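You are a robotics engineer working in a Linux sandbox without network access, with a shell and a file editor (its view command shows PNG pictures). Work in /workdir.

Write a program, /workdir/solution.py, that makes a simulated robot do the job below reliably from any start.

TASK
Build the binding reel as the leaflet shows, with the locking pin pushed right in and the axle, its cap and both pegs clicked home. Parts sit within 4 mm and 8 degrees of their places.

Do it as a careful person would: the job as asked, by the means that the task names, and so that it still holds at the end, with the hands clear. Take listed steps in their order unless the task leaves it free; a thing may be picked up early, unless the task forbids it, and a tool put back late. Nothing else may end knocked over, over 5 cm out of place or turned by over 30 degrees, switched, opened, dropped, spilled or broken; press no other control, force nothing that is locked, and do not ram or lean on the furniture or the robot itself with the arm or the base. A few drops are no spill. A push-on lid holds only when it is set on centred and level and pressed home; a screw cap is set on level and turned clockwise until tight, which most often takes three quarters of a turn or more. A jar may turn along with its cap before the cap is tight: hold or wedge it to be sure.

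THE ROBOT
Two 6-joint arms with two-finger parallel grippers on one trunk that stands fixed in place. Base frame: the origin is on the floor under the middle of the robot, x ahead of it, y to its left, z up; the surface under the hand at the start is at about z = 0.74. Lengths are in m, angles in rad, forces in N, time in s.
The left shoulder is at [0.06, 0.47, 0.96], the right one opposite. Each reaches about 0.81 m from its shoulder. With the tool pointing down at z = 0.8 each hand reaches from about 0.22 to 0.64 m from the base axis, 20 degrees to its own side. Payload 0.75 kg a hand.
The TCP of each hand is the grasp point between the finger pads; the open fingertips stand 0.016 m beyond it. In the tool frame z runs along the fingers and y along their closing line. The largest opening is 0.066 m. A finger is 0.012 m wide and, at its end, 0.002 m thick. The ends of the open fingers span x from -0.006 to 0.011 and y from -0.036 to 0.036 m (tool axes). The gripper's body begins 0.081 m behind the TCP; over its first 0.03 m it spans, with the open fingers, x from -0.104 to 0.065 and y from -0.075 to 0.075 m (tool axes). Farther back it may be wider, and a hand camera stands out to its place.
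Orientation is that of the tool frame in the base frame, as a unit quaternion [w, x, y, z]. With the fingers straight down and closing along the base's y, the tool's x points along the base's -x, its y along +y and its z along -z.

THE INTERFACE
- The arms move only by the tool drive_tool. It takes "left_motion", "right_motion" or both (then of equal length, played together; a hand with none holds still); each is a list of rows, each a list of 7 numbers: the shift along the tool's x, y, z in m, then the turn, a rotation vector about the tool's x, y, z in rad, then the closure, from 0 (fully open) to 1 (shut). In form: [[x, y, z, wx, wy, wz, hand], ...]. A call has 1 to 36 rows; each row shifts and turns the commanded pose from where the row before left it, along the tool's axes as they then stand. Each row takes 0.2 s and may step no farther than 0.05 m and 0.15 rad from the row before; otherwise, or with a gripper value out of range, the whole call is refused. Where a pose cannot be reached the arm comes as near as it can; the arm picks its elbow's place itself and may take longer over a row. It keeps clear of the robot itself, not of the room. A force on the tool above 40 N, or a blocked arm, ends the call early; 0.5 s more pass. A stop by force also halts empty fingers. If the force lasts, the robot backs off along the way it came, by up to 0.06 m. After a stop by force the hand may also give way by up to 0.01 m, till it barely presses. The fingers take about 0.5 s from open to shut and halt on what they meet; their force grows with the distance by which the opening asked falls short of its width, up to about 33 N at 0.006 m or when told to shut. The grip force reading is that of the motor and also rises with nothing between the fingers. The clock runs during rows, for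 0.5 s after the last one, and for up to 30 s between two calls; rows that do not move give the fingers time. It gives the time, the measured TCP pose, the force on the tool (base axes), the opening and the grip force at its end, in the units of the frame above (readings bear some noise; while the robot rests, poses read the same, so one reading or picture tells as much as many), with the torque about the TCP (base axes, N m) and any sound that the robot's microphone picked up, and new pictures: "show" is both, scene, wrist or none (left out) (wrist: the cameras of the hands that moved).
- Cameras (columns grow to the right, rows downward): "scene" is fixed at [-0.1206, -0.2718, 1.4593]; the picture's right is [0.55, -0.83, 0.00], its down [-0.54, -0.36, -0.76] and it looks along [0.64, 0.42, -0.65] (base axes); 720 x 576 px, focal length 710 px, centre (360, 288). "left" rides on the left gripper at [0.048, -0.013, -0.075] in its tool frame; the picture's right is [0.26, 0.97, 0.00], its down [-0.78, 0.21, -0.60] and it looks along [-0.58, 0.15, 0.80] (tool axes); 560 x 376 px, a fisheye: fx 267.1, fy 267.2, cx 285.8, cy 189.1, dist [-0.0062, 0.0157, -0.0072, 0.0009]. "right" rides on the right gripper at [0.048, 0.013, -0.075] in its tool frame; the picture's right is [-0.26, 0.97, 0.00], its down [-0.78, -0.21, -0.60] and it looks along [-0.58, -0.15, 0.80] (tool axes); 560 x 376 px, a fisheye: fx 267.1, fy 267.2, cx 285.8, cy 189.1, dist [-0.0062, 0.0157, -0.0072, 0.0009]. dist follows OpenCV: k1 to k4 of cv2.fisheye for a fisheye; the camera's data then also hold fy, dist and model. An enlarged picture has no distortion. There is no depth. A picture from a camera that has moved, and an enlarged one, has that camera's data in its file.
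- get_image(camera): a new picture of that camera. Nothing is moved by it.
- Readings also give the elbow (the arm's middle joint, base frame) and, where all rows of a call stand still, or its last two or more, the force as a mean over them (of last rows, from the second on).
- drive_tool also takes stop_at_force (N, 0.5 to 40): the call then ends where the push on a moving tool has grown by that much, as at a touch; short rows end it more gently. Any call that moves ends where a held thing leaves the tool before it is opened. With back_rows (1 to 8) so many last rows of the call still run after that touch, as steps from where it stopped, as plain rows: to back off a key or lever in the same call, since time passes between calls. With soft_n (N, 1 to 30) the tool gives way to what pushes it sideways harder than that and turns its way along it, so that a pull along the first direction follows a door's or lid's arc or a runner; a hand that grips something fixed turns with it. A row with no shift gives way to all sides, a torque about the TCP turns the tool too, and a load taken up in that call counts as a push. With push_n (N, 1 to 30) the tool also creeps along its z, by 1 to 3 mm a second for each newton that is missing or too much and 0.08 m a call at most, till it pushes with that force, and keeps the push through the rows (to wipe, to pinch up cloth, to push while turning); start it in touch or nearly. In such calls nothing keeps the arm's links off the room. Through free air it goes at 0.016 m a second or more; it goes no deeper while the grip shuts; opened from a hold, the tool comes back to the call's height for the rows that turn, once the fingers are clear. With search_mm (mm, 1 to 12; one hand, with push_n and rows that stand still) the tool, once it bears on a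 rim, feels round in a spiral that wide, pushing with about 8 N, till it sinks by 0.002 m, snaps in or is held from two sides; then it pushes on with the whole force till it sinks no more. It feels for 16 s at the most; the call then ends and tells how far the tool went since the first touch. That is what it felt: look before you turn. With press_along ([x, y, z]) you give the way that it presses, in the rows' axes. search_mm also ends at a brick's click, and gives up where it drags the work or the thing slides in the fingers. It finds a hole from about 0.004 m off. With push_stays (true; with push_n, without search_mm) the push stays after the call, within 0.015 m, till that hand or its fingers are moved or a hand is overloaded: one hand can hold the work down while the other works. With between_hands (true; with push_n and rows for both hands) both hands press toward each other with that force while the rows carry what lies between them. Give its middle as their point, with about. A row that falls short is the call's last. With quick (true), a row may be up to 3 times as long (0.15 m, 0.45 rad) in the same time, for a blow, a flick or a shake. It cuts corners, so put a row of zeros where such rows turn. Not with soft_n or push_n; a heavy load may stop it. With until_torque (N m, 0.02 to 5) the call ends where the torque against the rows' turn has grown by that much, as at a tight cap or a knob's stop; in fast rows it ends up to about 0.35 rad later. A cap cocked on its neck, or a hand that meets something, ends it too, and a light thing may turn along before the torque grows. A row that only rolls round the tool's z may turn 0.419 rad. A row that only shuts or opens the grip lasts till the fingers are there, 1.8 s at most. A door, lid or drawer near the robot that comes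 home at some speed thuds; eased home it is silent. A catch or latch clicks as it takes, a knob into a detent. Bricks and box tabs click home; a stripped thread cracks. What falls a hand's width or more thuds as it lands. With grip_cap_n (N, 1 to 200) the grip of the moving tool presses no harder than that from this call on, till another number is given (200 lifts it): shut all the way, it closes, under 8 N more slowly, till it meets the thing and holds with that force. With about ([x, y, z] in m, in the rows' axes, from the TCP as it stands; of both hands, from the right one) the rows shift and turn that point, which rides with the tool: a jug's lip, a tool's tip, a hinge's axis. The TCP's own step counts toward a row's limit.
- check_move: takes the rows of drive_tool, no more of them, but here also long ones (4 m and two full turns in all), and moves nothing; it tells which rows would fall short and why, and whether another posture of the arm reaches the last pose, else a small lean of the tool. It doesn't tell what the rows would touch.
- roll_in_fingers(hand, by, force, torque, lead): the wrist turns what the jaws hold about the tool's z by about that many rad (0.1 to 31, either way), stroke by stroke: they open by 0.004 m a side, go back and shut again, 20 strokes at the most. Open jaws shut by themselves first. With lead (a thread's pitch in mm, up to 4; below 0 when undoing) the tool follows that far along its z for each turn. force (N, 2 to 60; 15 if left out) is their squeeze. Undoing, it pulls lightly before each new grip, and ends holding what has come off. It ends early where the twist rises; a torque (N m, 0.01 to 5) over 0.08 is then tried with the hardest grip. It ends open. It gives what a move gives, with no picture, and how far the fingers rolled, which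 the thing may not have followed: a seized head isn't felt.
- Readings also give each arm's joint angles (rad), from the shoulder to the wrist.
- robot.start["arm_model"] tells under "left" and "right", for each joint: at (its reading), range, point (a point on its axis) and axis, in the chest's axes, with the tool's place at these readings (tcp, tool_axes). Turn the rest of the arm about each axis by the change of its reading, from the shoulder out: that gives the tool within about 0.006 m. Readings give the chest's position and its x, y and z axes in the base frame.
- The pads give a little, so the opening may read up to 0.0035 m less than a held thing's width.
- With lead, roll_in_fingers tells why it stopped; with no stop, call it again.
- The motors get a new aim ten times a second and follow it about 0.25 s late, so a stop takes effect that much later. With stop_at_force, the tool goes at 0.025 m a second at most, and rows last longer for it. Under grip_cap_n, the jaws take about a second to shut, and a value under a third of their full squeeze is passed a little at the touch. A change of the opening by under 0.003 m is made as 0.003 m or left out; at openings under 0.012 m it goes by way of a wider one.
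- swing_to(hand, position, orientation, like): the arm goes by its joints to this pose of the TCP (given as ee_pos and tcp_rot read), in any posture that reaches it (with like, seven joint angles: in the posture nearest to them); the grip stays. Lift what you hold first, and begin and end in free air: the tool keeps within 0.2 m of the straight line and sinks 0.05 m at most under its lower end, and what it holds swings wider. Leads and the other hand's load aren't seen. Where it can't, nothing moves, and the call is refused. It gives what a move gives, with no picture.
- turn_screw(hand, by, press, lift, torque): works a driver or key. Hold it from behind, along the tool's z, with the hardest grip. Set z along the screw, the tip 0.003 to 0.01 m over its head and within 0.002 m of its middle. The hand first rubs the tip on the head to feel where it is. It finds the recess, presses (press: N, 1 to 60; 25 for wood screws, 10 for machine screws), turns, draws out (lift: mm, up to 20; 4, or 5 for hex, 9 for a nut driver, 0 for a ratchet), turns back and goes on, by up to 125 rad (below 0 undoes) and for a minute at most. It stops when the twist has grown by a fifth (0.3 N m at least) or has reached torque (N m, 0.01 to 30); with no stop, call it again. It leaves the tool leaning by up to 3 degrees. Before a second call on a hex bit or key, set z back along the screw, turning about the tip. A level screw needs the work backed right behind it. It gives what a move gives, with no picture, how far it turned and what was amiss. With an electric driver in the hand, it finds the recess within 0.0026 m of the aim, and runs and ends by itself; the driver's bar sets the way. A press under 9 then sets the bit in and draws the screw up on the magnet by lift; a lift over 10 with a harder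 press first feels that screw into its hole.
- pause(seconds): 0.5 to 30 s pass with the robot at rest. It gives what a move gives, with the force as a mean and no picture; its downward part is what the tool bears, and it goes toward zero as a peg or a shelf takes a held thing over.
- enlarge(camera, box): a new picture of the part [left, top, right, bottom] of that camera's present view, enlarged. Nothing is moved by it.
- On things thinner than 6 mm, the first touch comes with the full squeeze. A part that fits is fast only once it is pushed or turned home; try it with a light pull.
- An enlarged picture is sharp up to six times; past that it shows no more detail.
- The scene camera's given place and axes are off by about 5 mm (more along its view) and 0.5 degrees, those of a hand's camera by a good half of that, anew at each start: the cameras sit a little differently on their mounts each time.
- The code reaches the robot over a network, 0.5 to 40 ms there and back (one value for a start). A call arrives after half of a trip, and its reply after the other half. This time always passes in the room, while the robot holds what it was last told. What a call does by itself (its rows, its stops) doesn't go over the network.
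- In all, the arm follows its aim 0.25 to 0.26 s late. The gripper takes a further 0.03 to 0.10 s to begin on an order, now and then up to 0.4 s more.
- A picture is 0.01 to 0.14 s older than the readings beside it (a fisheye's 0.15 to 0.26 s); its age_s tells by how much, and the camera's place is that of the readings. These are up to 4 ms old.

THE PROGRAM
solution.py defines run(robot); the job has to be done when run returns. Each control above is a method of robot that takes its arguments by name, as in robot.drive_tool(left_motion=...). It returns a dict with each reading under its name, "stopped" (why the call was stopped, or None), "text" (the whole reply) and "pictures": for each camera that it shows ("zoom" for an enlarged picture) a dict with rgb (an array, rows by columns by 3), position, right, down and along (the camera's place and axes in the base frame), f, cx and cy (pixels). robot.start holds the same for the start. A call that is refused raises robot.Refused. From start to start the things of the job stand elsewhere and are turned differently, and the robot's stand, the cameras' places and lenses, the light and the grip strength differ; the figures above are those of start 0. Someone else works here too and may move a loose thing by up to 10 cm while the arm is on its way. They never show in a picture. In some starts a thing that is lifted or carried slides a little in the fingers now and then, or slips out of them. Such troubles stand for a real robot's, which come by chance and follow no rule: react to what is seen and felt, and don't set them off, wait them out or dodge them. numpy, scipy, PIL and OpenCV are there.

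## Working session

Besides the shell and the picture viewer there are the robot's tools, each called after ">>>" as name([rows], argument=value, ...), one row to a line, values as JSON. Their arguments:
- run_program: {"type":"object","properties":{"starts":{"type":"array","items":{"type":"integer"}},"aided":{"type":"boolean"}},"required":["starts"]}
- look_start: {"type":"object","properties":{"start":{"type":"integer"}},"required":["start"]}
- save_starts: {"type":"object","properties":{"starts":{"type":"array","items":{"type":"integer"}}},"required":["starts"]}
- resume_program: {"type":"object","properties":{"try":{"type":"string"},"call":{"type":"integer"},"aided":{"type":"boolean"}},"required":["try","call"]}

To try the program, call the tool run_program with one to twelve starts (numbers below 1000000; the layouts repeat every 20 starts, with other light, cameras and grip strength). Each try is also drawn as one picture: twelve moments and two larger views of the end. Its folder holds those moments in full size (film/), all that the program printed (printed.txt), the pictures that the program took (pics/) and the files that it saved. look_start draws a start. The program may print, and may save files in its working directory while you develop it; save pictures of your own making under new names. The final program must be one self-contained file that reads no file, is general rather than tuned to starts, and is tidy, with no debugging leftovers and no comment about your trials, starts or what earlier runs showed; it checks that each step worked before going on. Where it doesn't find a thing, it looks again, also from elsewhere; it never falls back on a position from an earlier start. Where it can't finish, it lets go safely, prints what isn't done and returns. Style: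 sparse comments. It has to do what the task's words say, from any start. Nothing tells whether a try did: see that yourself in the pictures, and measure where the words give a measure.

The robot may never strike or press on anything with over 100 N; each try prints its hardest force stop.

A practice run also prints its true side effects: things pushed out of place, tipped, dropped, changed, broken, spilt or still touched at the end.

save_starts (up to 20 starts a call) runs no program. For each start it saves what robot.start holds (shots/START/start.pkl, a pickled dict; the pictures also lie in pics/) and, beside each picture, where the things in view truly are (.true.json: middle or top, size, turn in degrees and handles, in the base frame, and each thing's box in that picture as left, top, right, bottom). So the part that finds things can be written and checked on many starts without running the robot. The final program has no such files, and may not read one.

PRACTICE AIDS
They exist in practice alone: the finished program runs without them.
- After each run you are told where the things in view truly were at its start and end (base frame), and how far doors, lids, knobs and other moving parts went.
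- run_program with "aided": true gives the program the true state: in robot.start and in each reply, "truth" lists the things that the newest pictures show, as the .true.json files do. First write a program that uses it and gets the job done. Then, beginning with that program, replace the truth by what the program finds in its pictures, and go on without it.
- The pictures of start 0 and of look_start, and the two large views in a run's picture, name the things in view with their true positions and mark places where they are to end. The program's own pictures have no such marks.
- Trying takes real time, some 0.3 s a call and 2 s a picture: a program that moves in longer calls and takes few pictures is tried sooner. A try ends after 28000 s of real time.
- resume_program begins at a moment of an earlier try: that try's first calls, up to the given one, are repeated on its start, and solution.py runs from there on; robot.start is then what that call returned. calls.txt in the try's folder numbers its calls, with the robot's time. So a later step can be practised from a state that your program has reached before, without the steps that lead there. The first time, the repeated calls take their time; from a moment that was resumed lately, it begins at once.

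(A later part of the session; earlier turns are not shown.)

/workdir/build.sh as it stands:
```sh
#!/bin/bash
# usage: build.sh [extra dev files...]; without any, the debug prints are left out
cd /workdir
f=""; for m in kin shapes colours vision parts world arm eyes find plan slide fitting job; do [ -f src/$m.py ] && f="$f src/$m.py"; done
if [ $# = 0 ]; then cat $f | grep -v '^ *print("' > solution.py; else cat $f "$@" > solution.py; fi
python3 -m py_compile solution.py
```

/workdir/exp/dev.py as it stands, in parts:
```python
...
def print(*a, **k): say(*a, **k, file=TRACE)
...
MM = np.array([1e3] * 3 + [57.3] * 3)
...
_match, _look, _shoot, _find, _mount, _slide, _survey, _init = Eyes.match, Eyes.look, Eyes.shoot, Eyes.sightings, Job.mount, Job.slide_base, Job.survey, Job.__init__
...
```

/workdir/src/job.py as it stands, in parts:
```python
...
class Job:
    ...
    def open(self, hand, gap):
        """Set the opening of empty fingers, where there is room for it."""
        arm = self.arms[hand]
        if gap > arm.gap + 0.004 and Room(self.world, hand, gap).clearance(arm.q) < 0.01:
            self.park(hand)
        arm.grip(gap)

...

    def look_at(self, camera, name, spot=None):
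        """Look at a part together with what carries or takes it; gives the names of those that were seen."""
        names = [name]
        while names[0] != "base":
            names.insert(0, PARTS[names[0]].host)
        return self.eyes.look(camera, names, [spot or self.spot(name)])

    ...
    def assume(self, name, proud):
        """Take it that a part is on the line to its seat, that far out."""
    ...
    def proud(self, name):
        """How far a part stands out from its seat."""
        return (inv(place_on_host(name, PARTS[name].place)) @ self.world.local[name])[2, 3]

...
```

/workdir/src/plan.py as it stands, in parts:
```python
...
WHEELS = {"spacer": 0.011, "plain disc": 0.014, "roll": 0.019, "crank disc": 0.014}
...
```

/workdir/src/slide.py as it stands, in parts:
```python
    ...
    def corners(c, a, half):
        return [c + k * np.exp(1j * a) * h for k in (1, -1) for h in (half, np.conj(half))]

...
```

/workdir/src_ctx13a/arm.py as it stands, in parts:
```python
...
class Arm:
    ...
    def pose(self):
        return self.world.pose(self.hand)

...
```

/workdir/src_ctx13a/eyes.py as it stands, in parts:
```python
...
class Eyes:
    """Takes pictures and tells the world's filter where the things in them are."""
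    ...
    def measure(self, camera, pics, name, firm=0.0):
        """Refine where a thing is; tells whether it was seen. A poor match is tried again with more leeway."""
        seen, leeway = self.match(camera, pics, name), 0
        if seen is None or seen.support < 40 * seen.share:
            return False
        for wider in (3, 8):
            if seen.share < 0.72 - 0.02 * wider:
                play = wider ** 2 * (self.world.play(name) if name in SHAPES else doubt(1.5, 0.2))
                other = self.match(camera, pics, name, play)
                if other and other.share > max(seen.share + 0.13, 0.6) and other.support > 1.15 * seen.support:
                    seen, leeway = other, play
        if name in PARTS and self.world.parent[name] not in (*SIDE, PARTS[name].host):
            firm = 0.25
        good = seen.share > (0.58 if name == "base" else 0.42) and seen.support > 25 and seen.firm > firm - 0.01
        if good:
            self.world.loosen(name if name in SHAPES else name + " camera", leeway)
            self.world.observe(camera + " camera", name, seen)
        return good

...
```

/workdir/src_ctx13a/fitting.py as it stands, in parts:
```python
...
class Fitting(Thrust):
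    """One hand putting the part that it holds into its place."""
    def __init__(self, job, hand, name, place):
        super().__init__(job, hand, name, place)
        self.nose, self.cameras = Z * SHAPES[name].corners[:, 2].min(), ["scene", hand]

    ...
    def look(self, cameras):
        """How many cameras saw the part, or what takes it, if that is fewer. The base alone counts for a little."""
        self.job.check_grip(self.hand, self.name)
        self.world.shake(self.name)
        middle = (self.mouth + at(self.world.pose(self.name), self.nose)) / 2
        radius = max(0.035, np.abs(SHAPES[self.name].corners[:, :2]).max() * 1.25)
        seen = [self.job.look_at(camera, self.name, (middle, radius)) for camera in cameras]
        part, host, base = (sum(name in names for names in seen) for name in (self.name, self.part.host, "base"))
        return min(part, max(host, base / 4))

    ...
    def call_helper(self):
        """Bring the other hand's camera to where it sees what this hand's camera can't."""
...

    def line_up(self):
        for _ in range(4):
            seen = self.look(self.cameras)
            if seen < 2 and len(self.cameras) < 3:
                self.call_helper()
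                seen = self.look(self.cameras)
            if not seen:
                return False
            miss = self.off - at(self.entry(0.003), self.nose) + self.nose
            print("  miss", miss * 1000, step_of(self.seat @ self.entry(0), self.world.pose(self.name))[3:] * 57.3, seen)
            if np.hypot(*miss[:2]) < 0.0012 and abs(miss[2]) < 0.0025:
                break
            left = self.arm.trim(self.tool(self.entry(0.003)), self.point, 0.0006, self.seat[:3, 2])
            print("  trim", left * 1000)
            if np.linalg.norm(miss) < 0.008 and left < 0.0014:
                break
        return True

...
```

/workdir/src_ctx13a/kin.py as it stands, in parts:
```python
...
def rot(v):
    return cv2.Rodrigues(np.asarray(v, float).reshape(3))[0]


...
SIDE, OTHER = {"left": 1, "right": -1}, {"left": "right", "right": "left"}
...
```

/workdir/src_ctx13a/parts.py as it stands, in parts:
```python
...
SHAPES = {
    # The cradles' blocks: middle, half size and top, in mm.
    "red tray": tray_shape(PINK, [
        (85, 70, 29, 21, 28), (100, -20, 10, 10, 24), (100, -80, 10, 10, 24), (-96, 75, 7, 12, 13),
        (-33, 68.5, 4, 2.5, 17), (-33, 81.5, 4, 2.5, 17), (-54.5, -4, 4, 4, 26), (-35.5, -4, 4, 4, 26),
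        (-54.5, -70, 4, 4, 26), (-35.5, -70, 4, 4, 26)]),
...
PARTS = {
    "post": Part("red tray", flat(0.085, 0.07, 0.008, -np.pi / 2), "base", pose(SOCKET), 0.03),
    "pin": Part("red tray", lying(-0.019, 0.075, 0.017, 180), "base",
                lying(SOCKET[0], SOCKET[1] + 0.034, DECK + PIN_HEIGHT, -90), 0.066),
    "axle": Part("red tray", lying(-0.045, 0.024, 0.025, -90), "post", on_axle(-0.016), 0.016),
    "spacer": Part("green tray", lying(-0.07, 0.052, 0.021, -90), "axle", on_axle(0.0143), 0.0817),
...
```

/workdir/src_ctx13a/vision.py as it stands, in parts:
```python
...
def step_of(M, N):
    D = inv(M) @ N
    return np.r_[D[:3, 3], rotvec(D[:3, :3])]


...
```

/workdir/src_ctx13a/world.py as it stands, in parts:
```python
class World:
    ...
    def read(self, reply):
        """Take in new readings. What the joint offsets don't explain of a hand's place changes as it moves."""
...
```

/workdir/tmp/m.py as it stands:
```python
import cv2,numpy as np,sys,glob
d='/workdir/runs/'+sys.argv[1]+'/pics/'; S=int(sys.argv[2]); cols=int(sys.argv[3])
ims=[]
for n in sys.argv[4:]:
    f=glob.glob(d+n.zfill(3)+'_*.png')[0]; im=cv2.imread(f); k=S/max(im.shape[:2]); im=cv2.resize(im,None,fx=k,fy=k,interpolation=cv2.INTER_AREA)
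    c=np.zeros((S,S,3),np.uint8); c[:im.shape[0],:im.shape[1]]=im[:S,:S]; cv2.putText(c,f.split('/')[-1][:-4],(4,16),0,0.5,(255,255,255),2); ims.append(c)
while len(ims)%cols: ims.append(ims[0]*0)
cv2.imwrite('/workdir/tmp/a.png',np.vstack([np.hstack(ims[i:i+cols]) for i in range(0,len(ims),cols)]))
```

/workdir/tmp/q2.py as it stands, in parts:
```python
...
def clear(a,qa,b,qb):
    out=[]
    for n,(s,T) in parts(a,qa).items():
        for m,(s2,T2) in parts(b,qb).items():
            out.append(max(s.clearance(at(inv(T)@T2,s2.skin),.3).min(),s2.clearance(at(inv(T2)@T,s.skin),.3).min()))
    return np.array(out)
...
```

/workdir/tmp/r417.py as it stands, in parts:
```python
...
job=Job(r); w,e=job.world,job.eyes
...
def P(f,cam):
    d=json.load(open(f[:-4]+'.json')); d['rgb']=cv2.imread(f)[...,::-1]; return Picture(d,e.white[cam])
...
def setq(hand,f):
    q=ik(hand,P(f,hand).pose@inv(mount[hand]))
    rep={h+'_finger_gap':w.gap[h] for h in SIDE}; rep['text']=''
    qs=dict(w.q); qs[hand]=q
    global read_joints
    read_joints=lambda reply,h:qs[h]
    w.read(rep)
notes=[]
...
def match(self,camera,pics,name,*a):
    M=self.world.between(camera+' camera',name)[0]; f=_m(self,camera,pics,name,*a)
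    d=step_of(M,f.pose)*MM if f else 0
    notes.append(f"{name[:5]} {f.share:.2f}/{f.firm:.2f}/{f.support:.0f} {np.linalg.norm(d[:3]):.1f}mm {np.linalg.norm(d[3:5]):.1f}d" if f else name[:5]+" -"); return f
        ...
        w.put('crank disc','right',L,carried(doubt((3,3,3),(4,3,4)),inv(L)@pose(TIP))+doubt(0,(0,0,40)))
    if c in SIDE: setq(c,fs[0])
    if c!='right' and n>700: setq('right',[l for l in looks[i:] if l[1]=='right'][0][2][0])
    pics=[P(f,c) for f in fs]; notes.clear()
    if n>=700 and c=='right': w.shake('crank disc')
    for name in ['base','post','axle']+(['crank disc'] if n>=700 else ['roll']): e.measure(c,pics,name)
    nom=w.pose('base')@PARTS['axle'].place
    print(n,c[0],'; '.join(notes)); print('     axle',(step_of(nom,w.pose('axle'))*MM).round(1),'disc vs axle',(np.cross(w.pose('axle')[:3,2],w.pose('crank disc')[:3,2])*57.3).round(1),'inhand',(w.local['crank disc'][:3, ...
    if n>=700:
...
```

View /workdir/tmp/a.png

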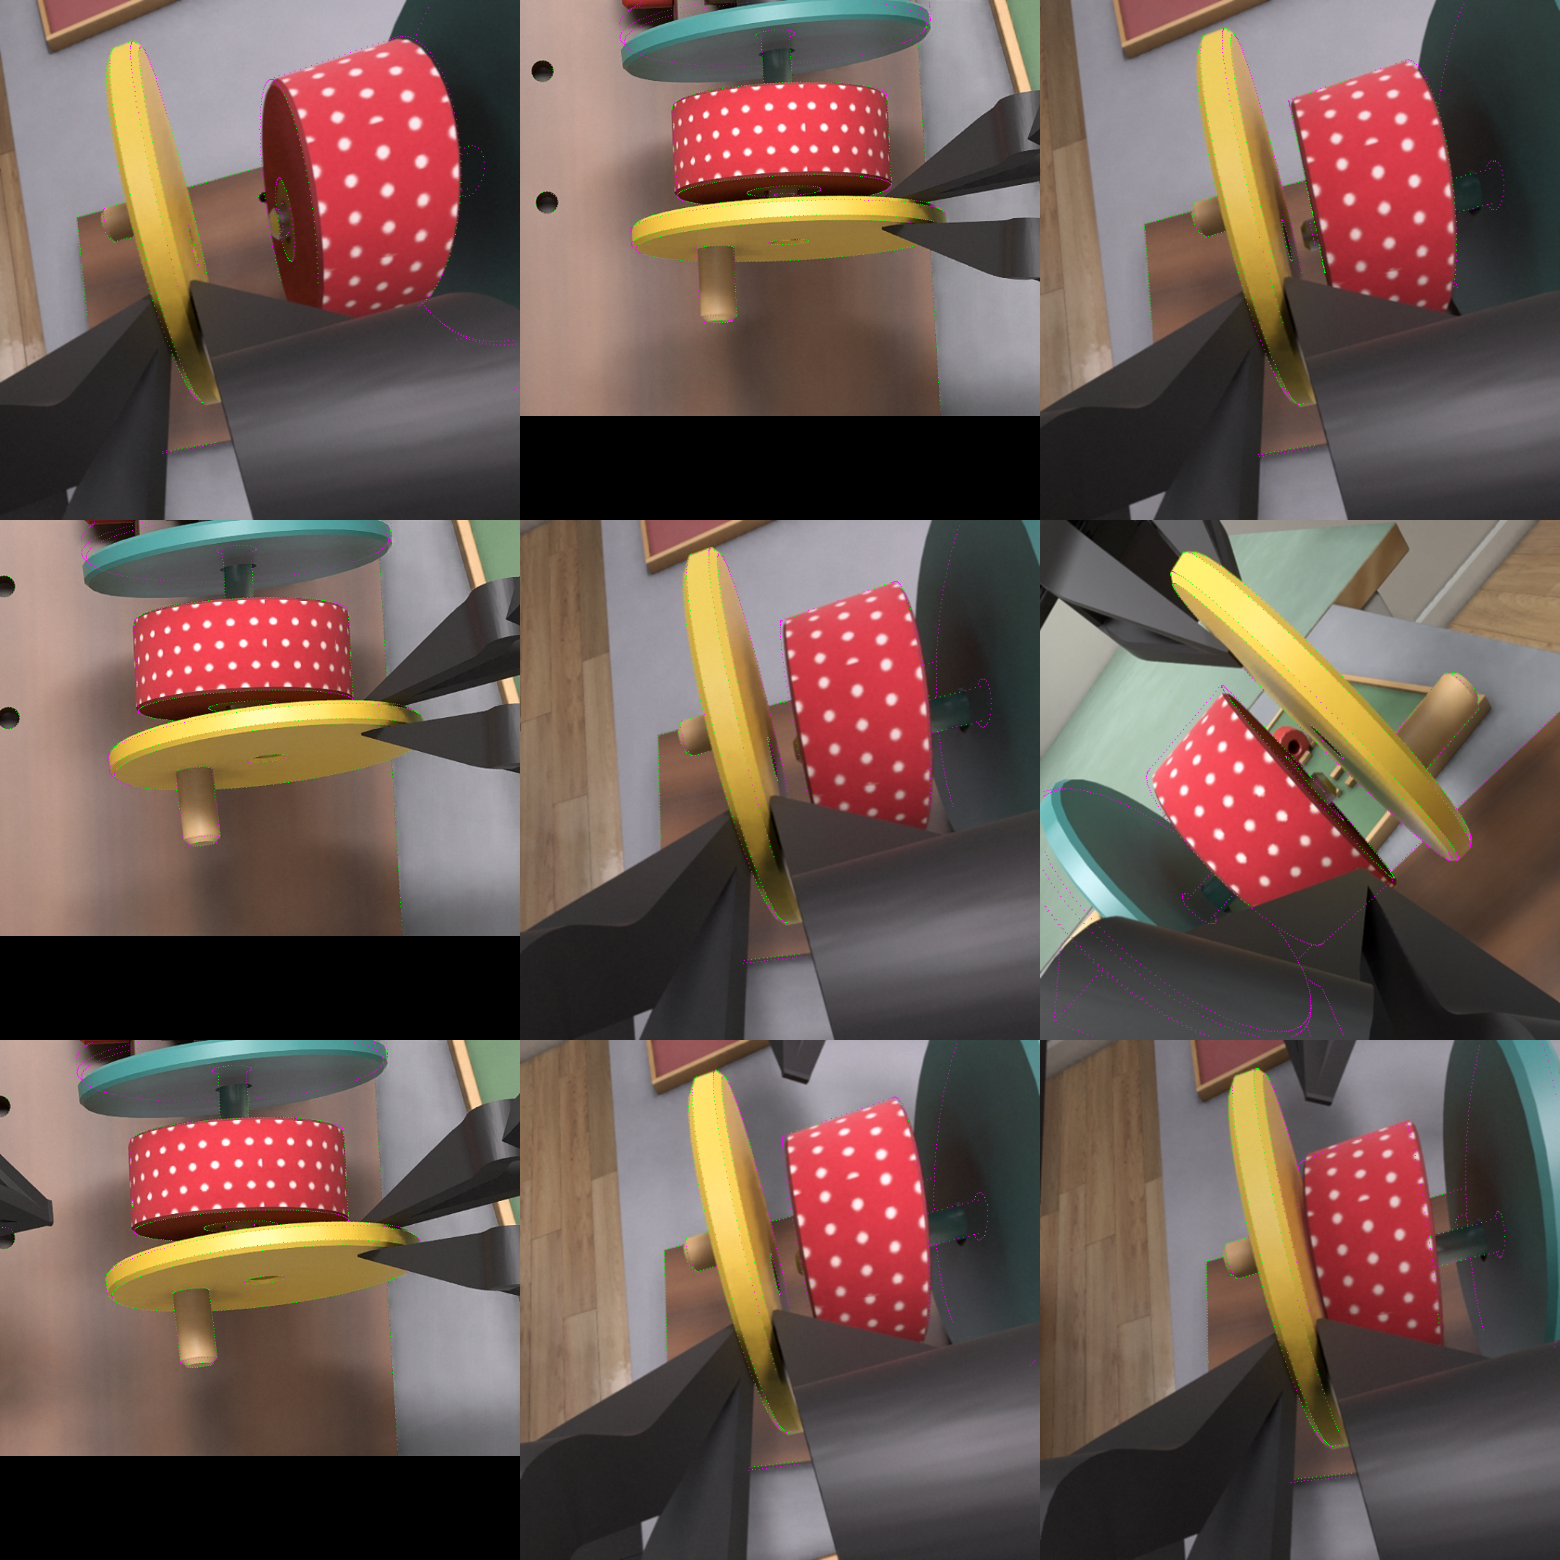

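```bash
cd /workdir && python3 - <<'EOF'
import glob,re
for f in sorted(glob.glob('/workdir/runs/04[4-8]*/trace.txt')):
    L=open(f).read().split('\n'); done='-'
    for i,l in enumerate(L):
        if l.startswith('== '): done=l[3:].split(' call')[0]
        m=re.match(r' #(\d+) ([lrs]): (.*)',l)
        if not m: continue
        items=[re.match(r'(.+?) ([\d.]+)/(-?[\d.]+)/(\d+) ([\d.]+)mm ([\d.]+)d',x) for x in m[3].split('; ')]
        by={}
        for it in items:
            if it: by.setdefault(it[1],[]).append(tuple(map(float,it.groups()[1:])))
        for n,v in by.items():
            s=v[0]
            for o in v[1:]:
                if o[0]>max(s[0]+.13,.6) and o[2]>1.15*s[2]: s=o
            if s is not v[0] and s[2]>25 and n in('axle','post'):
                print(f[14:26],m[1],m[2],'after',done,'|',n,v[0][:3],s)
EOF
sed -i 's/job.assume(name,0.018 if name==.roll. else 0)/job.assume(name,{"roll":float(os.environ.get("RP",0.018)),"plain disc":float(os.environ.get("DP",0))}.get(name,0))/; s/^ims=\[\]/w.local["axle"]=w.local["axle"]@along(float(os.environ.get("AP",0)));ims=[]/' tmp/r417.py
(AP=0.003 DP=0.002 python3 tmp/r417.py 800 | grep -A1 -E "^(707|734|765|797)" | sed -E 's/base [^;]*; //g; s/post [^;]*; //g' | cut -c1-200 > tmp/o1.txt &) ; AP=-0.002 DP=0.004 python3 tmp/r417.py 800 | grep -A1 -E "^(707|734|765|797)" | sed -E 's/base [^;]*; //g; s/post [^;]*; //g' | cut -c1-200; sleep 2; echo; cat tmp/o1.txt
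```

```text
044_start104 616 r after roll | axle (0.49, 0.27, 34.0) (0.77, 0.48, 43.0, 2.6, 4.6)
044_start105 590 s after spacer | post (0.63, 0.0, 64.0) (0.97, 0.0, 91.0, 2.0, 4.2)
044_start105 651 s after plain disc | post (0.63, 0.0, 63.0) (0.96, 0.0, 90.0, 2.6, 4.1)
044_start108 383 r after axle | axle (0.51, 0.0, 86.0) (0.92, 0.01, 155.0, 1.2, 1.9)
045_start112 335 l after pin | post (0.63, 0.22, 136.0) (0.79, 0.66, 167.0, 0.6, 1.8)
045_start113 560 r after plain disc | axle (0.37, 0.03, 49.0) (0.9, 0.05, 105.0, 0.4, 3.1)
045_start113 589 r after plain disc | axle (0.55, 0.47, 53.0) (0.81, 0.65, 61.0, 3.8, 1.4)
045_start115 145 s after slid | post (0.66, 0.3, 288.0) (0.8, 0.71, 339.0, 5.6, 1.4)
045_start118 418 s after pin | post (0.4, 0.24, 226.0) (0.79, 0.68, 397.0, 3.0, 3.7)
045_start118 424 l after pin | axle (0.4, 0.21, 168.0) (0.83, 0.71, 339.0, 0.2, 2.6)
045_start118 447 l after pin | axle (0.34, 0.18, 140.0) (0.79, 0.24, 274.0, 5.5, 7.5)
045_start118 450 s after pin | axle (0.42, 0.36, 149.0) (0.72, 0.65, 267.0, 3.8, 3.0)
045_start118 478 s after pin | axle (0.31, 0.04, 127.0) (0.62, 0.44, 231.0, 1.9, 6.5)
045_start118 497 r after axle | axle (0.28, 0.06, 161.0) (0.88, 0.75, 445.0, 4.2, 3.7)
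045_start118 518 r after axle | axle (0.51, 0.15, 241.0) (0.8, 0.61, 330.0, 3.4, 2.3)
045_start130 508 l after plain disc | post (0.5, 0.39, 73.0) (0.89, 0.84, 104.0, 2.7, 2.7)
046_start117 142 s after slid | post (0.61, 0.27, 283.0) (0.81, 0.7, 360.0, 5.6, 1.1)
047_start141 656 r after plain disc | axle (0.55, 0.5, 53.0) (0.79, 0.65, 71.0, 3.5, 1.0)
047_start141 693 s after roll | axle (0.53, 0.37, 32.0) (0.71, 0.56, 56.0, 3.3, 0.2)
047_start149 324 l after pin | post (0.65, 0.28, 186.0) (0.8, 0.74, 215.0, 0.6, 2.4)
047_start149 484 l after spacer | post (0.62, 0.5, 196.0) (0.98, 0.89, 294.0, 5.5, 2.7)
047_start149 487 s after spacer | post (0.47, 0.29, 94.0) (0.88, 0.77, 166.0, 4.8, 2.8)
047_start149 522 r after plain disc | post (0.31, 0.22, 23.0) (0.65, 0.5, 39.0, 3.5, 2.4)
048_start174 366 s after pin | post (0.65, 0.0, 60.0) (0.81, 0.0, 72.0, 0.4, 1.8)
048_start176 544 r after axle | post (0.58, 0.34, 148.0) (0.84, 0.38, 177.0, 3.9, 7.4)
048_start176 549 l after axle | post (0.43, 0.05, 40.0) (0.69, 0.62, 64.0, 1.1, 3.7)
707 r axle 0.60/0.39/22 1.1mm 0.1d; crank 0.66/0.47/417 6.7mm 0.4d; crank 0.65/0.47/417 6.7mm 0.4d
     axle [-0.4 -0.2 -0.2 -0.1  1.5  0.2] disc vs axle [0.  0.6 0.1] inhand [ -0.1 -57.3   0. ] [-0.3 -0.4  1.1 -1.2  0.4 -2.1]
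--
734 r axle 0.76/0.03/22 0.2mm 0.0d; crank 0.72/0.54/471 0.4mm 0.1d
     axle [-0.3 -0.4 -0.2 -0.1  1.5  0.1] disc vs axle [0.2 4.  3.6] inhand [ -0.1 -57.3   0.1] [-0.1 -0.4  1.1 -1.3  0.5 -2. ]
--
765 r axle 0.45/0.34/24 0.5mm 0.6d; axle 0.52/0.39/27 1.2mm 1.3d; axle 0.60/0.46/26 1.5mm 1.1d; crank 0.69/0.47/463 0.6mm 0.3d
     axle [-0.7 -0.4  1.7 -0.   1.3 -0. ] disc vs axle [0.3 5.9 5. ] inhand [ -0.1 -57.3  -0.1] [-0.  -0.5  1.2 -1.   0.3 -2.3]
--
797 r axle 0.40/0.31/20 0.8mm 0.1d; axle 0.42/0.30/21 0.9mm 1.1d; axle 0.52/0.39/22 1.4mm 0.8d; crank 0.70/0.48/490 0.7mm 0.2d
     axle [-0.7 -0.2  1.7  0.   1.3 -0.1] disc vs axle [ 0.8 10.2 -0.8] inhand [ -0.1 -57.3  -0.3] [-0.  -0.4  1.  -1.1  0.4 -2.1]

707 r axle 0.57/0.52/37 0.4mm 0.2d; axle 0.59/0.52/37 0.5mm 0.4d; crank 0.65/0.45/449 0.3mm 0.0d; crank 0.65/0.46/449 0.3mm 0.0d
     axle [-0.  -0.3  1.5 -0.5  0.9  0.1] disc vs axle [ 0.  -0.1 -0.3] inhand [ -0.  -57.3   0.1] [-0.1 -0.4  1.2 -0.9  0.2 -2.4]
--
734 r axle 0.66/0.02/20 0.1mm 0.0d; crank 0.72/0.53/482 0.3mm 0.1d
     axle [ 0.  -0.4  1.4 -0.4  1.   0.1] disc vs axle [0.2 3.5 3.3] inhand [ -0.  -57.3   0.1] [ 0.  -0.4  1.1 -1.1  0.3 -2.2]
--
765 r axle 0.63/0.49/26 0.7mm 0.1d; axle 0.57/0.00/23 0.4mm 0.5d; crank 0.69/0.46/473 0.6mm 0.3d
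     axle [-0.3 -0.3  1.5 -0.3  1.2 -0.1] disc vs axle [0.3 5.9 4.8] inhand [ -0.1 -57.3  -0.1] [ 0.1 -0.4  1.1 -0.9  0.2 -2.4]
--
797 r axle 0.50/0.01/19 0.4mm 0.1d; crank 0.71/0.48/495 0.6mm 0.2d
     axle [-0.5 -0.3  1.5 -0.2  1.3 -0.1] disc vs axle [ 0.8 10.2 -1. ] inhand [ -0.  -57.3  -0.3] [ 0.2 -0.2  0.8 -1.1  0.2 -2.1]
```

```bash
cd /workdir && cp -r src src_ctx13b && python3 - <<'EOF'
import glob,re
for f in sorted(glob.glob('/workdir/runs/04[4-8]*/trace.txt')):
    for l in open(f):
        m=re.match(r' #(\d+) ([lrs]): (.*)',l)
        if not m: continue
        items=[re.match(r'(.+?) ([\d.]+)/(-?[\d.]+)/(\d+) ([\d.]+)mm ([\d.]+)d',x) for x in m[3].split('; ')]
        by={}
        for it in items:
            if it: by.setdefault(it[1],[]).append(tuple(map(float,it.groups()[1:])))
        for n,v in by.items():
            s=v[0]
            for o in v[1:]:
                if o[0]>max(s[0]+.13,.6) and o[2]>1.15*s[2]: s=o
            if s is not v[0] and 25<s[2]<=50: print(f[14:26],m[1],m[2],n,v[0][:3],s)
def sub(p,a,b):
    s=open(p).read(); assert s.count(a)==1,(p,a); open(p,'w').write(s.replace(a,b))
sub('src/eyes.py',"and other.support > 1.15 * seen.support:","and other.support > max(1.15 * seen.support, 50):")
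sub('src/job.py','''    def look_at(self, camera, name, spot=None):
        """Look at a part together with what carries or takes it; gives the names of those that were seen."""
        names = [name]
        while names[0] != "base":
            names.insert(0, PARTS[names[0]].host)
''','''    def look_at(self, camera, name, spot=None, guides=()):
        """Look at a part together with what carries or takes it; gives the names of those that were seen."""
        names = [name]
        while names[0] != "base":
            names.insert(0, PARTS[names[0]].host)
        names[-2:-2] = guides
''')
p='src/fitting.py'
sub(p,'''        self.nose, self.cameras = Z * SHAPES[name].corners[:, 2].min(), ["scene", hand]''','''        self.nose, self.cameras, self.guides = Z * SHAPES[name].corners[:, 2].min(), ["scene", hand], []''')
sub(p,"self.job.look_at(camera, self.name, (middle, radius)) for","self.job.look_at(camera, self.name, (middle, radius), self.guides) for")
sub(p,'''    def line_up(self):
''','''    def doubt_axle(self):
        """Forget how the axle was seen to lean. Little of it may show, so the last wheel on it serves as a guide."""
        self.guides = [wheel for wheel in WHEELS if self.world.parent[wheel] == "axle"][-1:]
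        for name in ("post", "axle", *self.guides):
            self.job.assume(name, self.job.proud(name) if name in WHEELS else 0)

    def line_up(self):
''')
sub(p,'''                self.call_helper()
            if self.line_up() and''','''                self.call_helper()
            if attempt == 2 and self.part.host == "axle":
                self.doubt_axle()
            if self.line_up() and''')
EOF
grep -n '"axle", on_axle\|"pin":\|"axle":' src/parts.py | cut -c1-170
python3 - <<'EOF'
s=open('/workdir/tmp/r417.py').read()
s=s.replace("    pics=[P(f,c) for f in fs]; notes.clear()","""    pics=[P(f,c) for f in fs]; notes.clear()
    if n==721: w.local['axle']=w.local['axle']@pose(R=rot(np.array([0.1,0.12,0])))
    if n==762:
        G=['roll']
        for k in ('post','axle','roll'): job.assume(k,job.proud(k) if k in WHEELS else 0)""")
s=s.replace("for name in ['base','post','axle']+","for name in ['base','post']+(['roll'] if n>=762 else [])+['axle']+")
s=s.replace("if c in SIDE: setq(c,fs[0])","if c=='left': continue\n    if c in SIDE: setq(c,fs[0])")
open('/workdir/tmp/r417b.py','w').write(s)
EOF
DP=0.002 python3 tmp/r417b.py 800 | tail -26 | sed -E 's/base [^;]*; //g' | cut -c1-230
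```

```text
044_start104 616 r axle (0.49, 0.27, 34.0) (0.77, 0.48, 43.0, 2.6, 4.6)
044_start106 59 s green tray (0.5, 0.17, 31.0) (0.64, 0.52, 39.0, 0.6, 0.2)
044_start109 94 l red tray (0.3, 0.2, 14.0) (0.65, 0.57, 27.0, 2.2, 0.1)
045_start112 44 l green tray (0.39, 0.09, 23.0) (0.61, 0.51, 33.0, 3.6, 0.9)
045_start113 40 r green tray (0.5, 0.13, 37.0) (0.75, 0.37, 48.0, 1.4, 0.2)
045_start116 142 l green tray (0.44, 0.06, 31.0) (0.72, 0.08, 43.0, 4.5, 0.1)
045_start120 46 l green tray (0.43, 0.33, 40.0) (0.67, 0.48, 49.0, 9.6, 1.0)
046_start105 95 r base (0.07, 0.0, 10.0) (0.78, 0.61, 35.0, 37.4, 0.3)
046_start105 281 l green tray (0.52, 0.23, 27.0) (0.69, 0.4, 34.0, 8.2, 0.2)
046_start112 44 l green tray (0.42, 0.18, 23.0) (0.68, 0.52, 29.0, 5.2, 2.0)
047_start146 44 l green tray (0.6, 0.46, 41.0) (0.78, 0.26, 48.0, 4.9, 0.2)
047_start149 522 r post (0.31, 0.22, 23.0) (0.65, 0.5, 39.0, 3.5, 2.4)
048_start174 62 s green tray (0.48, 0.0, 29.0) (0.77, 0.0, 43.0, 1.2, 0.2)
048_start300 64 l green tray (0.21, 0.0, 16.0) (0.67, 0.65, 31.0, 48.9, 3.5)
75:    "pin": Shape().rod((0, 0.066), 0.004, BRASS, (0.0015, 0), (1, 0)).rod((0.066, 0.086), 0.009, RED, (0, 0.002)),
76:    "axle": Shape().rod((0, 0.104), 0.005, ANY, (0.0015, 0.0015)).rod((0.016, 0.0205), 0.008, ANY),
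125:    "pin": Part("red tray", lying(-0.019, 0.075, 0.017, 180), "base",
127:    "axle": Part("red tray", lying(-0.045, 0.024, 0.025, -90), "post", on_axle(-0.016), 0.016),
128:    "spacer": Part("green tray", lying(-0.07, 0.052, 0.021, -90), "axle", on_axle(0.0143), 0.0817),
129:    "plain disc": Part("green tray", lying(0.075, 0.081, 0.063, -90), "axle", on_axle(0.0263), 0.0657),
130:    "roll": Part("green tray", lying(0.075, 0.014, 0.046, -90), "axle", on_axle(0.0463), 0.0577),
131:    "crank disc": Part("green tray", lying(0.075, -0.054, 0.063, -90), "axle", on_axle(0.0663), 0.0257),
132:    "cap": Part("green tray", lying(-0.07, -0.02, 0.022, -90), "axle", on_axle(0.0715), 0.0165),
707 r post 0.78/0.50/35 0.4mm 0.3d; axle 0.25/0.00/14 0.2mm 0.0d; axle 0.21/0.00/13 0.1mm 0.4d; axle 0.38/0.01/13 0.1mm 0.9d; crank 0.66/0.45/481 0.4mm 0.1d; crank 0.66/0.46/482 0.5mm 0.1d
     axle [ 0.6 -0.1 -1.1 -0.4  0.3  0.2] disc vs axle [-0.1 -0.8 -0.3] inhand [ -0.  -57.3   0.1] [-0.1 -0.3  0.9 -1.  -0.  -2.1]
721 s post 0.80/0.70/41 0.1mm 0.1d; axle -; crank 0.91/0.78/244 0.5mm 0.1d
     axle [ 0.6 -0.2 -1.2  5.3  7.2  0.1] disc vs axle [0.5 9.4 9.1] inhand [ -0.  -57.3   0.1] [-0.1 -0.2  0.8 -1.1  0.1 -2.1]
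724 r post 0.54/0.34/78 0.5mm 0.2d; post 0.56/0.34/80 0.9mm 0.4d; post 0.56/0.34/80 1.9mm 0.8d; axle 0.26/0.02/16 0.4mm 0.1d; axle 0.18/0.01/15 0.3mm 1.0d; axle 0.27/0.00/24 1.0mm 8.4d; crank 0.67/0.46/483 0.1mm 0.1d
     axle [ 0.5 -0.2 -1.2  5.3  7.2  0.1] disc vs axle [0.5 9.4 9.1] inhand [ -0.  -57.3   0.1] [-0.1 -0.2  0.9 -1.2  0.1 -2. ]
731 s post 0.80/0.70/41 0.1mm 0.1d; axle -; crank 0.92/0.77/249 0.4mm 0.1d
     axle [ 0.5 -0.3 -1.2  5.4  7.2  0.1] disc vs axle [0.5 9.5 9.1] inhand [ -0.  -57.3   0.1] [-0.1 -0.3  0.9 -1.1  0.1 -2. ]
734 r post 0.54/0.36/75 0.3mm 0.2d; post 0.52/0.30/75 0.7mm 0.4d; post 0.54/0.31/78 1.9mm 0.8d; axle 0.30/0.02/18 0.8mm 0.2d; axle 0.34/0.02/19 0.4mm 2.5d; axle 0.30/0.00/22 0.7mm 6.3d; crank 0.72/0.55/510 0.0mm 0.0d
     axle [ 0.5 -0.3 -1.2  5.4  7.2  0.1] disc vs axle [0.5 9.5 9.1] inhand [ -0.  -57.3   0.1] [-0.1 -0.3  0.9 -1.2  0.1 -2. ]
741 r post 0.68/0.56/106 2.4mm 0.6d; axle 0.42/0.03/26 0.3mm 0.1d; axle 0.41/0.03/27 0.1mm 0.6d; axle 0.39/0.03/26 3.0mm 2.5d; crank 0.74/0.51/462 1.4mm 0.3d
     axle [ 0.7 -0.3 -1.2  5.3  7.2  0. ] disc vs axle [ 0.8 11.9 10. ] inhand [ -0.2 -57.3   0.2] [-0.1 -0.4  1.1 -1.1  0.1 -2.1]
762 s post 0.89/0.86/40 0.7mm 1.3d; roll 0.59/0.47/112 3.3mm 0.3d; roll 0.58/0.47/112 3.3mm 0.3d; axle -; crank 0.90/0.75/250 1.3mm 0.4d
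     axle [ 0.5 -0.1  0.5 -0.3  1.1 -0.1] disc vs axle [0.4 5.8 4.7] inhand [ -0.2 -57.3   0.1] [-0.1 -0.3  0.9 -1.   0.1 -2.1]
765 r post 0.92/0.82/78 1.0mm 0.1d; roll 0.71/0.61/166 0.7mm 0.3d; axle 0.70/0.02/25 0.3mm 0.0d; crank 0.69/0.51/505 1.3mm 0.2d
     axle [ 0.  -0.3  0.3 -0.4  1.  -0.1] disc vs axle [0.4 5.7 4.6] inhand [ -0.  -57.3  -0.1] [-0.1 -0.3  0.9 -1.  -0.  -2.1]
774 s post 0.89/0.85/41 0.1mm 0.1d; roll 0.77/0.61/73 0.2mm 0.5d; axle -; crank 0.91/0.75/196 0.7mm 0.0d
     axle [ 0.  -0.4  0.4 -0.4  1.  -0.2] disc vs axle [ 0.8  9.4 -2. ] inhand [ -0.  -57.3  -0.1] [-0.2 -0.4  1.  -1.   0.1 -2.2]
777 r post 0.91/0.86/89 0.6mm 0.1d; roll 0.67/0.57/139 0.6mm 0.2d; axle 0.50/0.01/20 0.2mm 0.1d; axle 0.50/0.01/21 0.3mm 0.5d; axle 0.51/0.01/21 0.6mm 1.4d; crank 0.75/0.59/535 0.9mm 0.2d
     axle [ 0.2 -0.3  0.2 -0.3  0.9 -0.2] disc vs axle [ 0.8  9.2 -2.1] inhand [ -0.1 -57.3   0.1] [-0.1 -0.4  1.  -1.  -0.  -2.1]
783 r post 0.83/0.76/109 1.6mm 0.7d; roll 0.37/0.22/54 0.9mm 0.4d; roll 0.66/0.57/124 2.2mm 0.7d; axle 0.54/0.01/27 0.5mm 0.0d; axle 0.56/0.01/27 0.4mm 0.2d; axle 0.54/0.01/27 0.5mm 0.3d; crank 0.78/0.57/475 0.2mm 0.1d
     axle [ 0.3 -0.5 -0.2 -0.3  0.7 -0.3] disc vs axle [ 0.7  9.  -1.2] inhand [ -0.2 -57.3   0. ] [ 0.  -0.1  0.7 -1.  -0.1 -2. ]
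794 s post 0.89/0.86/40 0.2mm 0.1d; roll 0.74/0.61/102 1.1mm 0.5d; axle -; crank 0.87/0.73/146 1.7mm 0.6d
     axle [ 0.2 -0.5 -0.  -0.2  0.8 -0.3] disc vs axle [ 0.7  9.2 -1.2] inhand [ -0.1 -57.3  -0. ] [ 0.   0.   0.5 -1.  -0.  -2. ]
797 r post 0.92/0.85/73 0.2mm 0.2d; roll 0.70/0.62/147 1.5mm 0.8d; axle 0.67/0.59/23 0.8mm 0.0d; crank 0.71/0.46/537 0.4mm 0.2d
     axle [ 0.4 -0.4 -0.1 -0.2  0.8 -0.4] disc vs axle [ 0.7  9.5 -1.1] inhand [ -0.1 -57.3  -0.1] [ 0.   0.1  0.4 -1.   0.  -2. ]
```

```bash
cd /workdir && python3 - <<'EOF'
def sub(p,a,b):
    s=open(p).read(); assert s.count(a)==1,(p,a); open(p,'w').write(s.replace(a,b))
sub('src/eyes.py',"""                if other and other.share > max(seen.share + 0.13, 0.6) and other.support > max(1.15 * seen.support, 50):
""","""                enough = max(1.15 * seen.support, 50 * (name in PARTS))
                if other and other.share > max(seen.share + 0.13, 0.6) and other.support > enough:
""")
EOF
cat > exp/skewaxle.py <<'EOF'


_frun, _doubt, _m2, DONE = Fitting.run, Fitting.doubt_axle, Job.mount, set()
def frun(self, count):
    if self.name in ("crank disc", "cap") and self.name not in DONE:
        DONE.add(self.name); print("INJECT", self.name)
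        self.world.local["axle"] = self.world.local["axle"] @ pose(R=rot(np.array([0.06, 0.07, 0])))
    return _frun(self, count)
def doubt_axle(self):
    print("DOUBT", step_of(self.world.pose("base") @ PARTS["axle"].place, self.world.pose("axle")) * MM); _doubt(self)
def m2(self, name):
    if name == "first peg": raise TimeoutError("enough")
    return _m2(self, name)
Fitting.run, Fitting.doubt_axle, Job.mount = frun, doubt_axle, m2
def shoot(self, camera, *a, **k):
    self.notes = []; os.makedirs("looks", exist_ok=True)
    return _shoot(self, camera, *a, **k)
Eyes.shoot = shoot
EOF
./build.sh exp/dev.py exp/skewaxle.py
```

```text
(no output)
```

>>> run_program(starts=[417,402], aided=true)

```text
start 417: the program ran to its end; ended at 969 s after 727 calls; force stops 0; side effects: none; picture: runs/055_start417/film.png
truly, at the start (base frame, m): reel base middle [0.46, 0.248, 0.766], turned 152.0 degrees; reel post middle [0.564, 0.604, 0.808], turned -94.0 degrees; locking pin middle [0.417, 0.606, 0.757], turned -89.0 degrees; spacer middle [0.417, -0.091, 0.761], turned -155.0 degrees; plain disc middle [0.556, -0.043, 0.803], turned -158.0 degrees; binding roll middle [0.565, -0.11, 0.786], turned -155.0 degrees; crank disc middle [0.576, -0.19, 0.803], turned 98.0 degrees; guide bar middle [0.489, 0.493, 0.754], turned -88.0 degrees; reel axle middle [0.436, 0.504, 0.765], turned -89.0 degrees; axle cap middle [0.427, -0.172, 0.762], turned 101.0 degrees; guide peg middle [0.581, 0.515, 0.776], turned -89.0 degrees; guide peg middle [0.583, 0.455, 0.776], turned -89.0 degrees; green parts tray middle [0.493, -0.133, 0.755], turned -82.0 degrees
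truly, at the end (base frame, m): reel base middle [0.44, 0.136, 0.766], turned 178.0 degrees; reel post middle [0.518, 0.111, 0.822], turned 1.0 degrees; locking pin middle [0.519, 0.12, 0.778], turned 178.0 degrees; spacer middle [0.491, 0.112, 0.861], turned 84.0 degrees; plain disc middle [0.479, 0.113, 0.861], turned 88.0 degrees; binding roll middle [0.458, 0.113, 0.86], turned 88.0 degrees; crank disc middle [0.425, 0.115, 0.859], turned 87.0 degrees; guide bar middle [0.489, 0.493, 0.754], turned -88.0 degrees; reel axle middle [0.469, 0.113, 0.861], turned -89.0 degrees; axle cap middle [0.424, 0.115, 0.86], turned 85.0 degrees; guide peg middle [0.581, 0.515, 0.776], turned -89.0 degrees; guide peg middle [0.583, 0.455, 0.776], turned -89.0 degrees; green parts tray middle [0.493, -0.133, 0.755], turned -82.0 degrees; red parts tray middle [0.481, 0.533, 0.754], turned -89.0 degrees; binding reel leaflet middle [0.807, 0.26, 0.873], turned -85.0 degrees
FAILED TimeoutError: enough

start 402: the program ran to its end; ended at 903 s after 635 calls; force stops 0; side effects: none; picture: runs/055_start402/film.png
truly, at the start (base frame, m): reel base middle [0.41, 0.207, 0.766], turned 170.0 degrees; reel post middle [0.545, 0.542, 0.808], turned -111.0 degrees; locking pin middle [0.405, 0.586, 0.757], turned -106.0 degrees; spacer middle [0.359, -0.112, 0.761], turned -153.0 degrees; plain disc middle [0.497, -0.059, 0.803], turned -156.0 degrees; binding roll middle [0.508, -0.125, 0.786], turned -153.0 degrees; crank disc middle [0.522, -0.205, 0.803], turned 100.0 degrees; guide bar middle [0.442, 0.477, 0.754], turned -109.0 degrees; reel axle middle [0.394, 0.482, 0.765], turned -106.0 degrees; axle cap middle [0.373, -0.192, 0.762], turned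 103.0 degrees; guide peg middle [0.535, 0.451, 0.776], turned -106.0 degrees; guide peg middle [0.519, 0.393, 0.776], turned -106.0 degrees; green parts tray middle [0.437, -0.151, 0.755], turned -80.0 degrees
truly, at the end (base frame, m): reel base middle [0.408, 0.112, 0.766], turned 171.0 degrees; reel post middle [0.483, 0.079, 0.822], turned -9.0 degrees; plain disc middle [0.444, 0.085, 0.861], turned 81.0 degrees; binding roll middle [0.424, 0.088, 0.86], turned 81.0 degrees; crank disc middle [0.392, 0.093, 0.859], turned 80.0 degrees; guide bar middle [0.442, 0.477, 0.754], turned -109.0 degrees; reel axle middle [0.434, 0.086, 0.861], turned -95.0 degrees; axle cap middle [0.39, 0.093, 0.86], turned 78.0 degrees; guide peg middle [0.535, 0.451, 0.776], turned -106.0 degrees; guide peg middle [0.519, 0.393, 0.776], turned -106.0 degrees; green parts tray middle [0.437, -0.151, 0.755], turned -80.0 degrees; red parts tray middle [0.444, 0.497, 0.754], turned -106.0 degrees; binding reel leaflet middle [0.766, 0.177, 0.873], turned -84.0 degrees
FAILED TimeoutError: enough
```

```bash
cd /workdir && cat build.sh && ./build.sh && python3 -m py_compile solution.py && wc solution.py && diff solution.py tmp/final_053.py
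```

```text
#!/bin/bash
# usage: build.sh [extra dev files...]; without any, the debug prints are left out
cd /workdir
f=""; for m in kin shapes colours vision parts world arm eyes find plan slide fitting job; do [ -f src/$m.py ] && f="$f src/$m.py"; done
if [ $# = 0 ]; then cat $f | grep -v '^ *print("' > solution.py; else cat $f "$@" > solution.py; fi
python3 -m py_compile solution.py
  2323  14911 115945 solution.py
989,990c989
<                 enough = max(1.15 * seen.support, 50 * (name in PARTS))
<                 if other and other.share > max(seen.share + 0.13, 0.6) and other.support > enough:
---
>                 if other and other.share > max(seen.share + 0.13, 0.6) and other.support > 1.15 * seen.support:
1790c1789
<         self.nose, self.cameras, self.guides = Z * SHAPES[name].corners[:, 2].min(), ["scene", hand], []
---
>         self.nose, self.cameras = Z * SHAPES[name].corners[:, 2].min(), ["scene", hand]
1810c1809
<         seen = [self.job.look_at(camera, self.name, (middle, radius), self.guides) for camera in cameras]
---
>         seen = [self.job.look_at(camera, self.name, (middle, radius)) for camera in cameras]
1837,1842d1835
<     def doubt_axle(self):
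<         """Forget how the axle was seen to lean. Little of it may show, so the last wheel on it serves as a guide."""
<         self.guides = [wheel for wheel in WHEELS if self.world.parent[wheel] == "axle"][-1:]
<         for name in ("post", "axle", *self.guides):
<             self.job.assume(name, self.job.proud(name) if name in WHEELS else 0)
< 
1896,1897d1888
<             if attempt == 2 and self.part.host == "axle":
<                 self.doubt_axle()
2084c2075
<     def look_at(self, camera, name, spot=None, guides=()):
---
>     def look_at(self, camera, name, spot=None):
2089d2079
<         names[-2:-2] = guides
```

```bash
cd /workdir && cp solution.py tmp/final_056.py && grep -n "print(\|open(\|truth\|pickle\|imwrite\|\.save(" solution.py; grep -n "^import\|^from" solution.py
```

```text
1962:    def open(self, hand, gap):
1978:                self.open(hand, OPENING)
2115:        self.open(hand, grasp.width + (min(grasp.slack, 0.014) if giver in SIDE else grasp.slack))
2224:            print(f"Trying again: {trouble}.")
2309:                print(f"The {hand} hand stays where it is: {trouble}.")
2321:        print(f"Giving up: {trouble}. Not in place: {', '.join(undone)}.")
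7:import copy
8:import itertools
9:from collections import namedtuple
10:from functools import cached_property, lru_cache
12:import numpy as np
13:import cv2
14:from scipy import fft
15:from scipy.spatial import ConvexHull
16:from scipy.spatial.transform import Rotation
```

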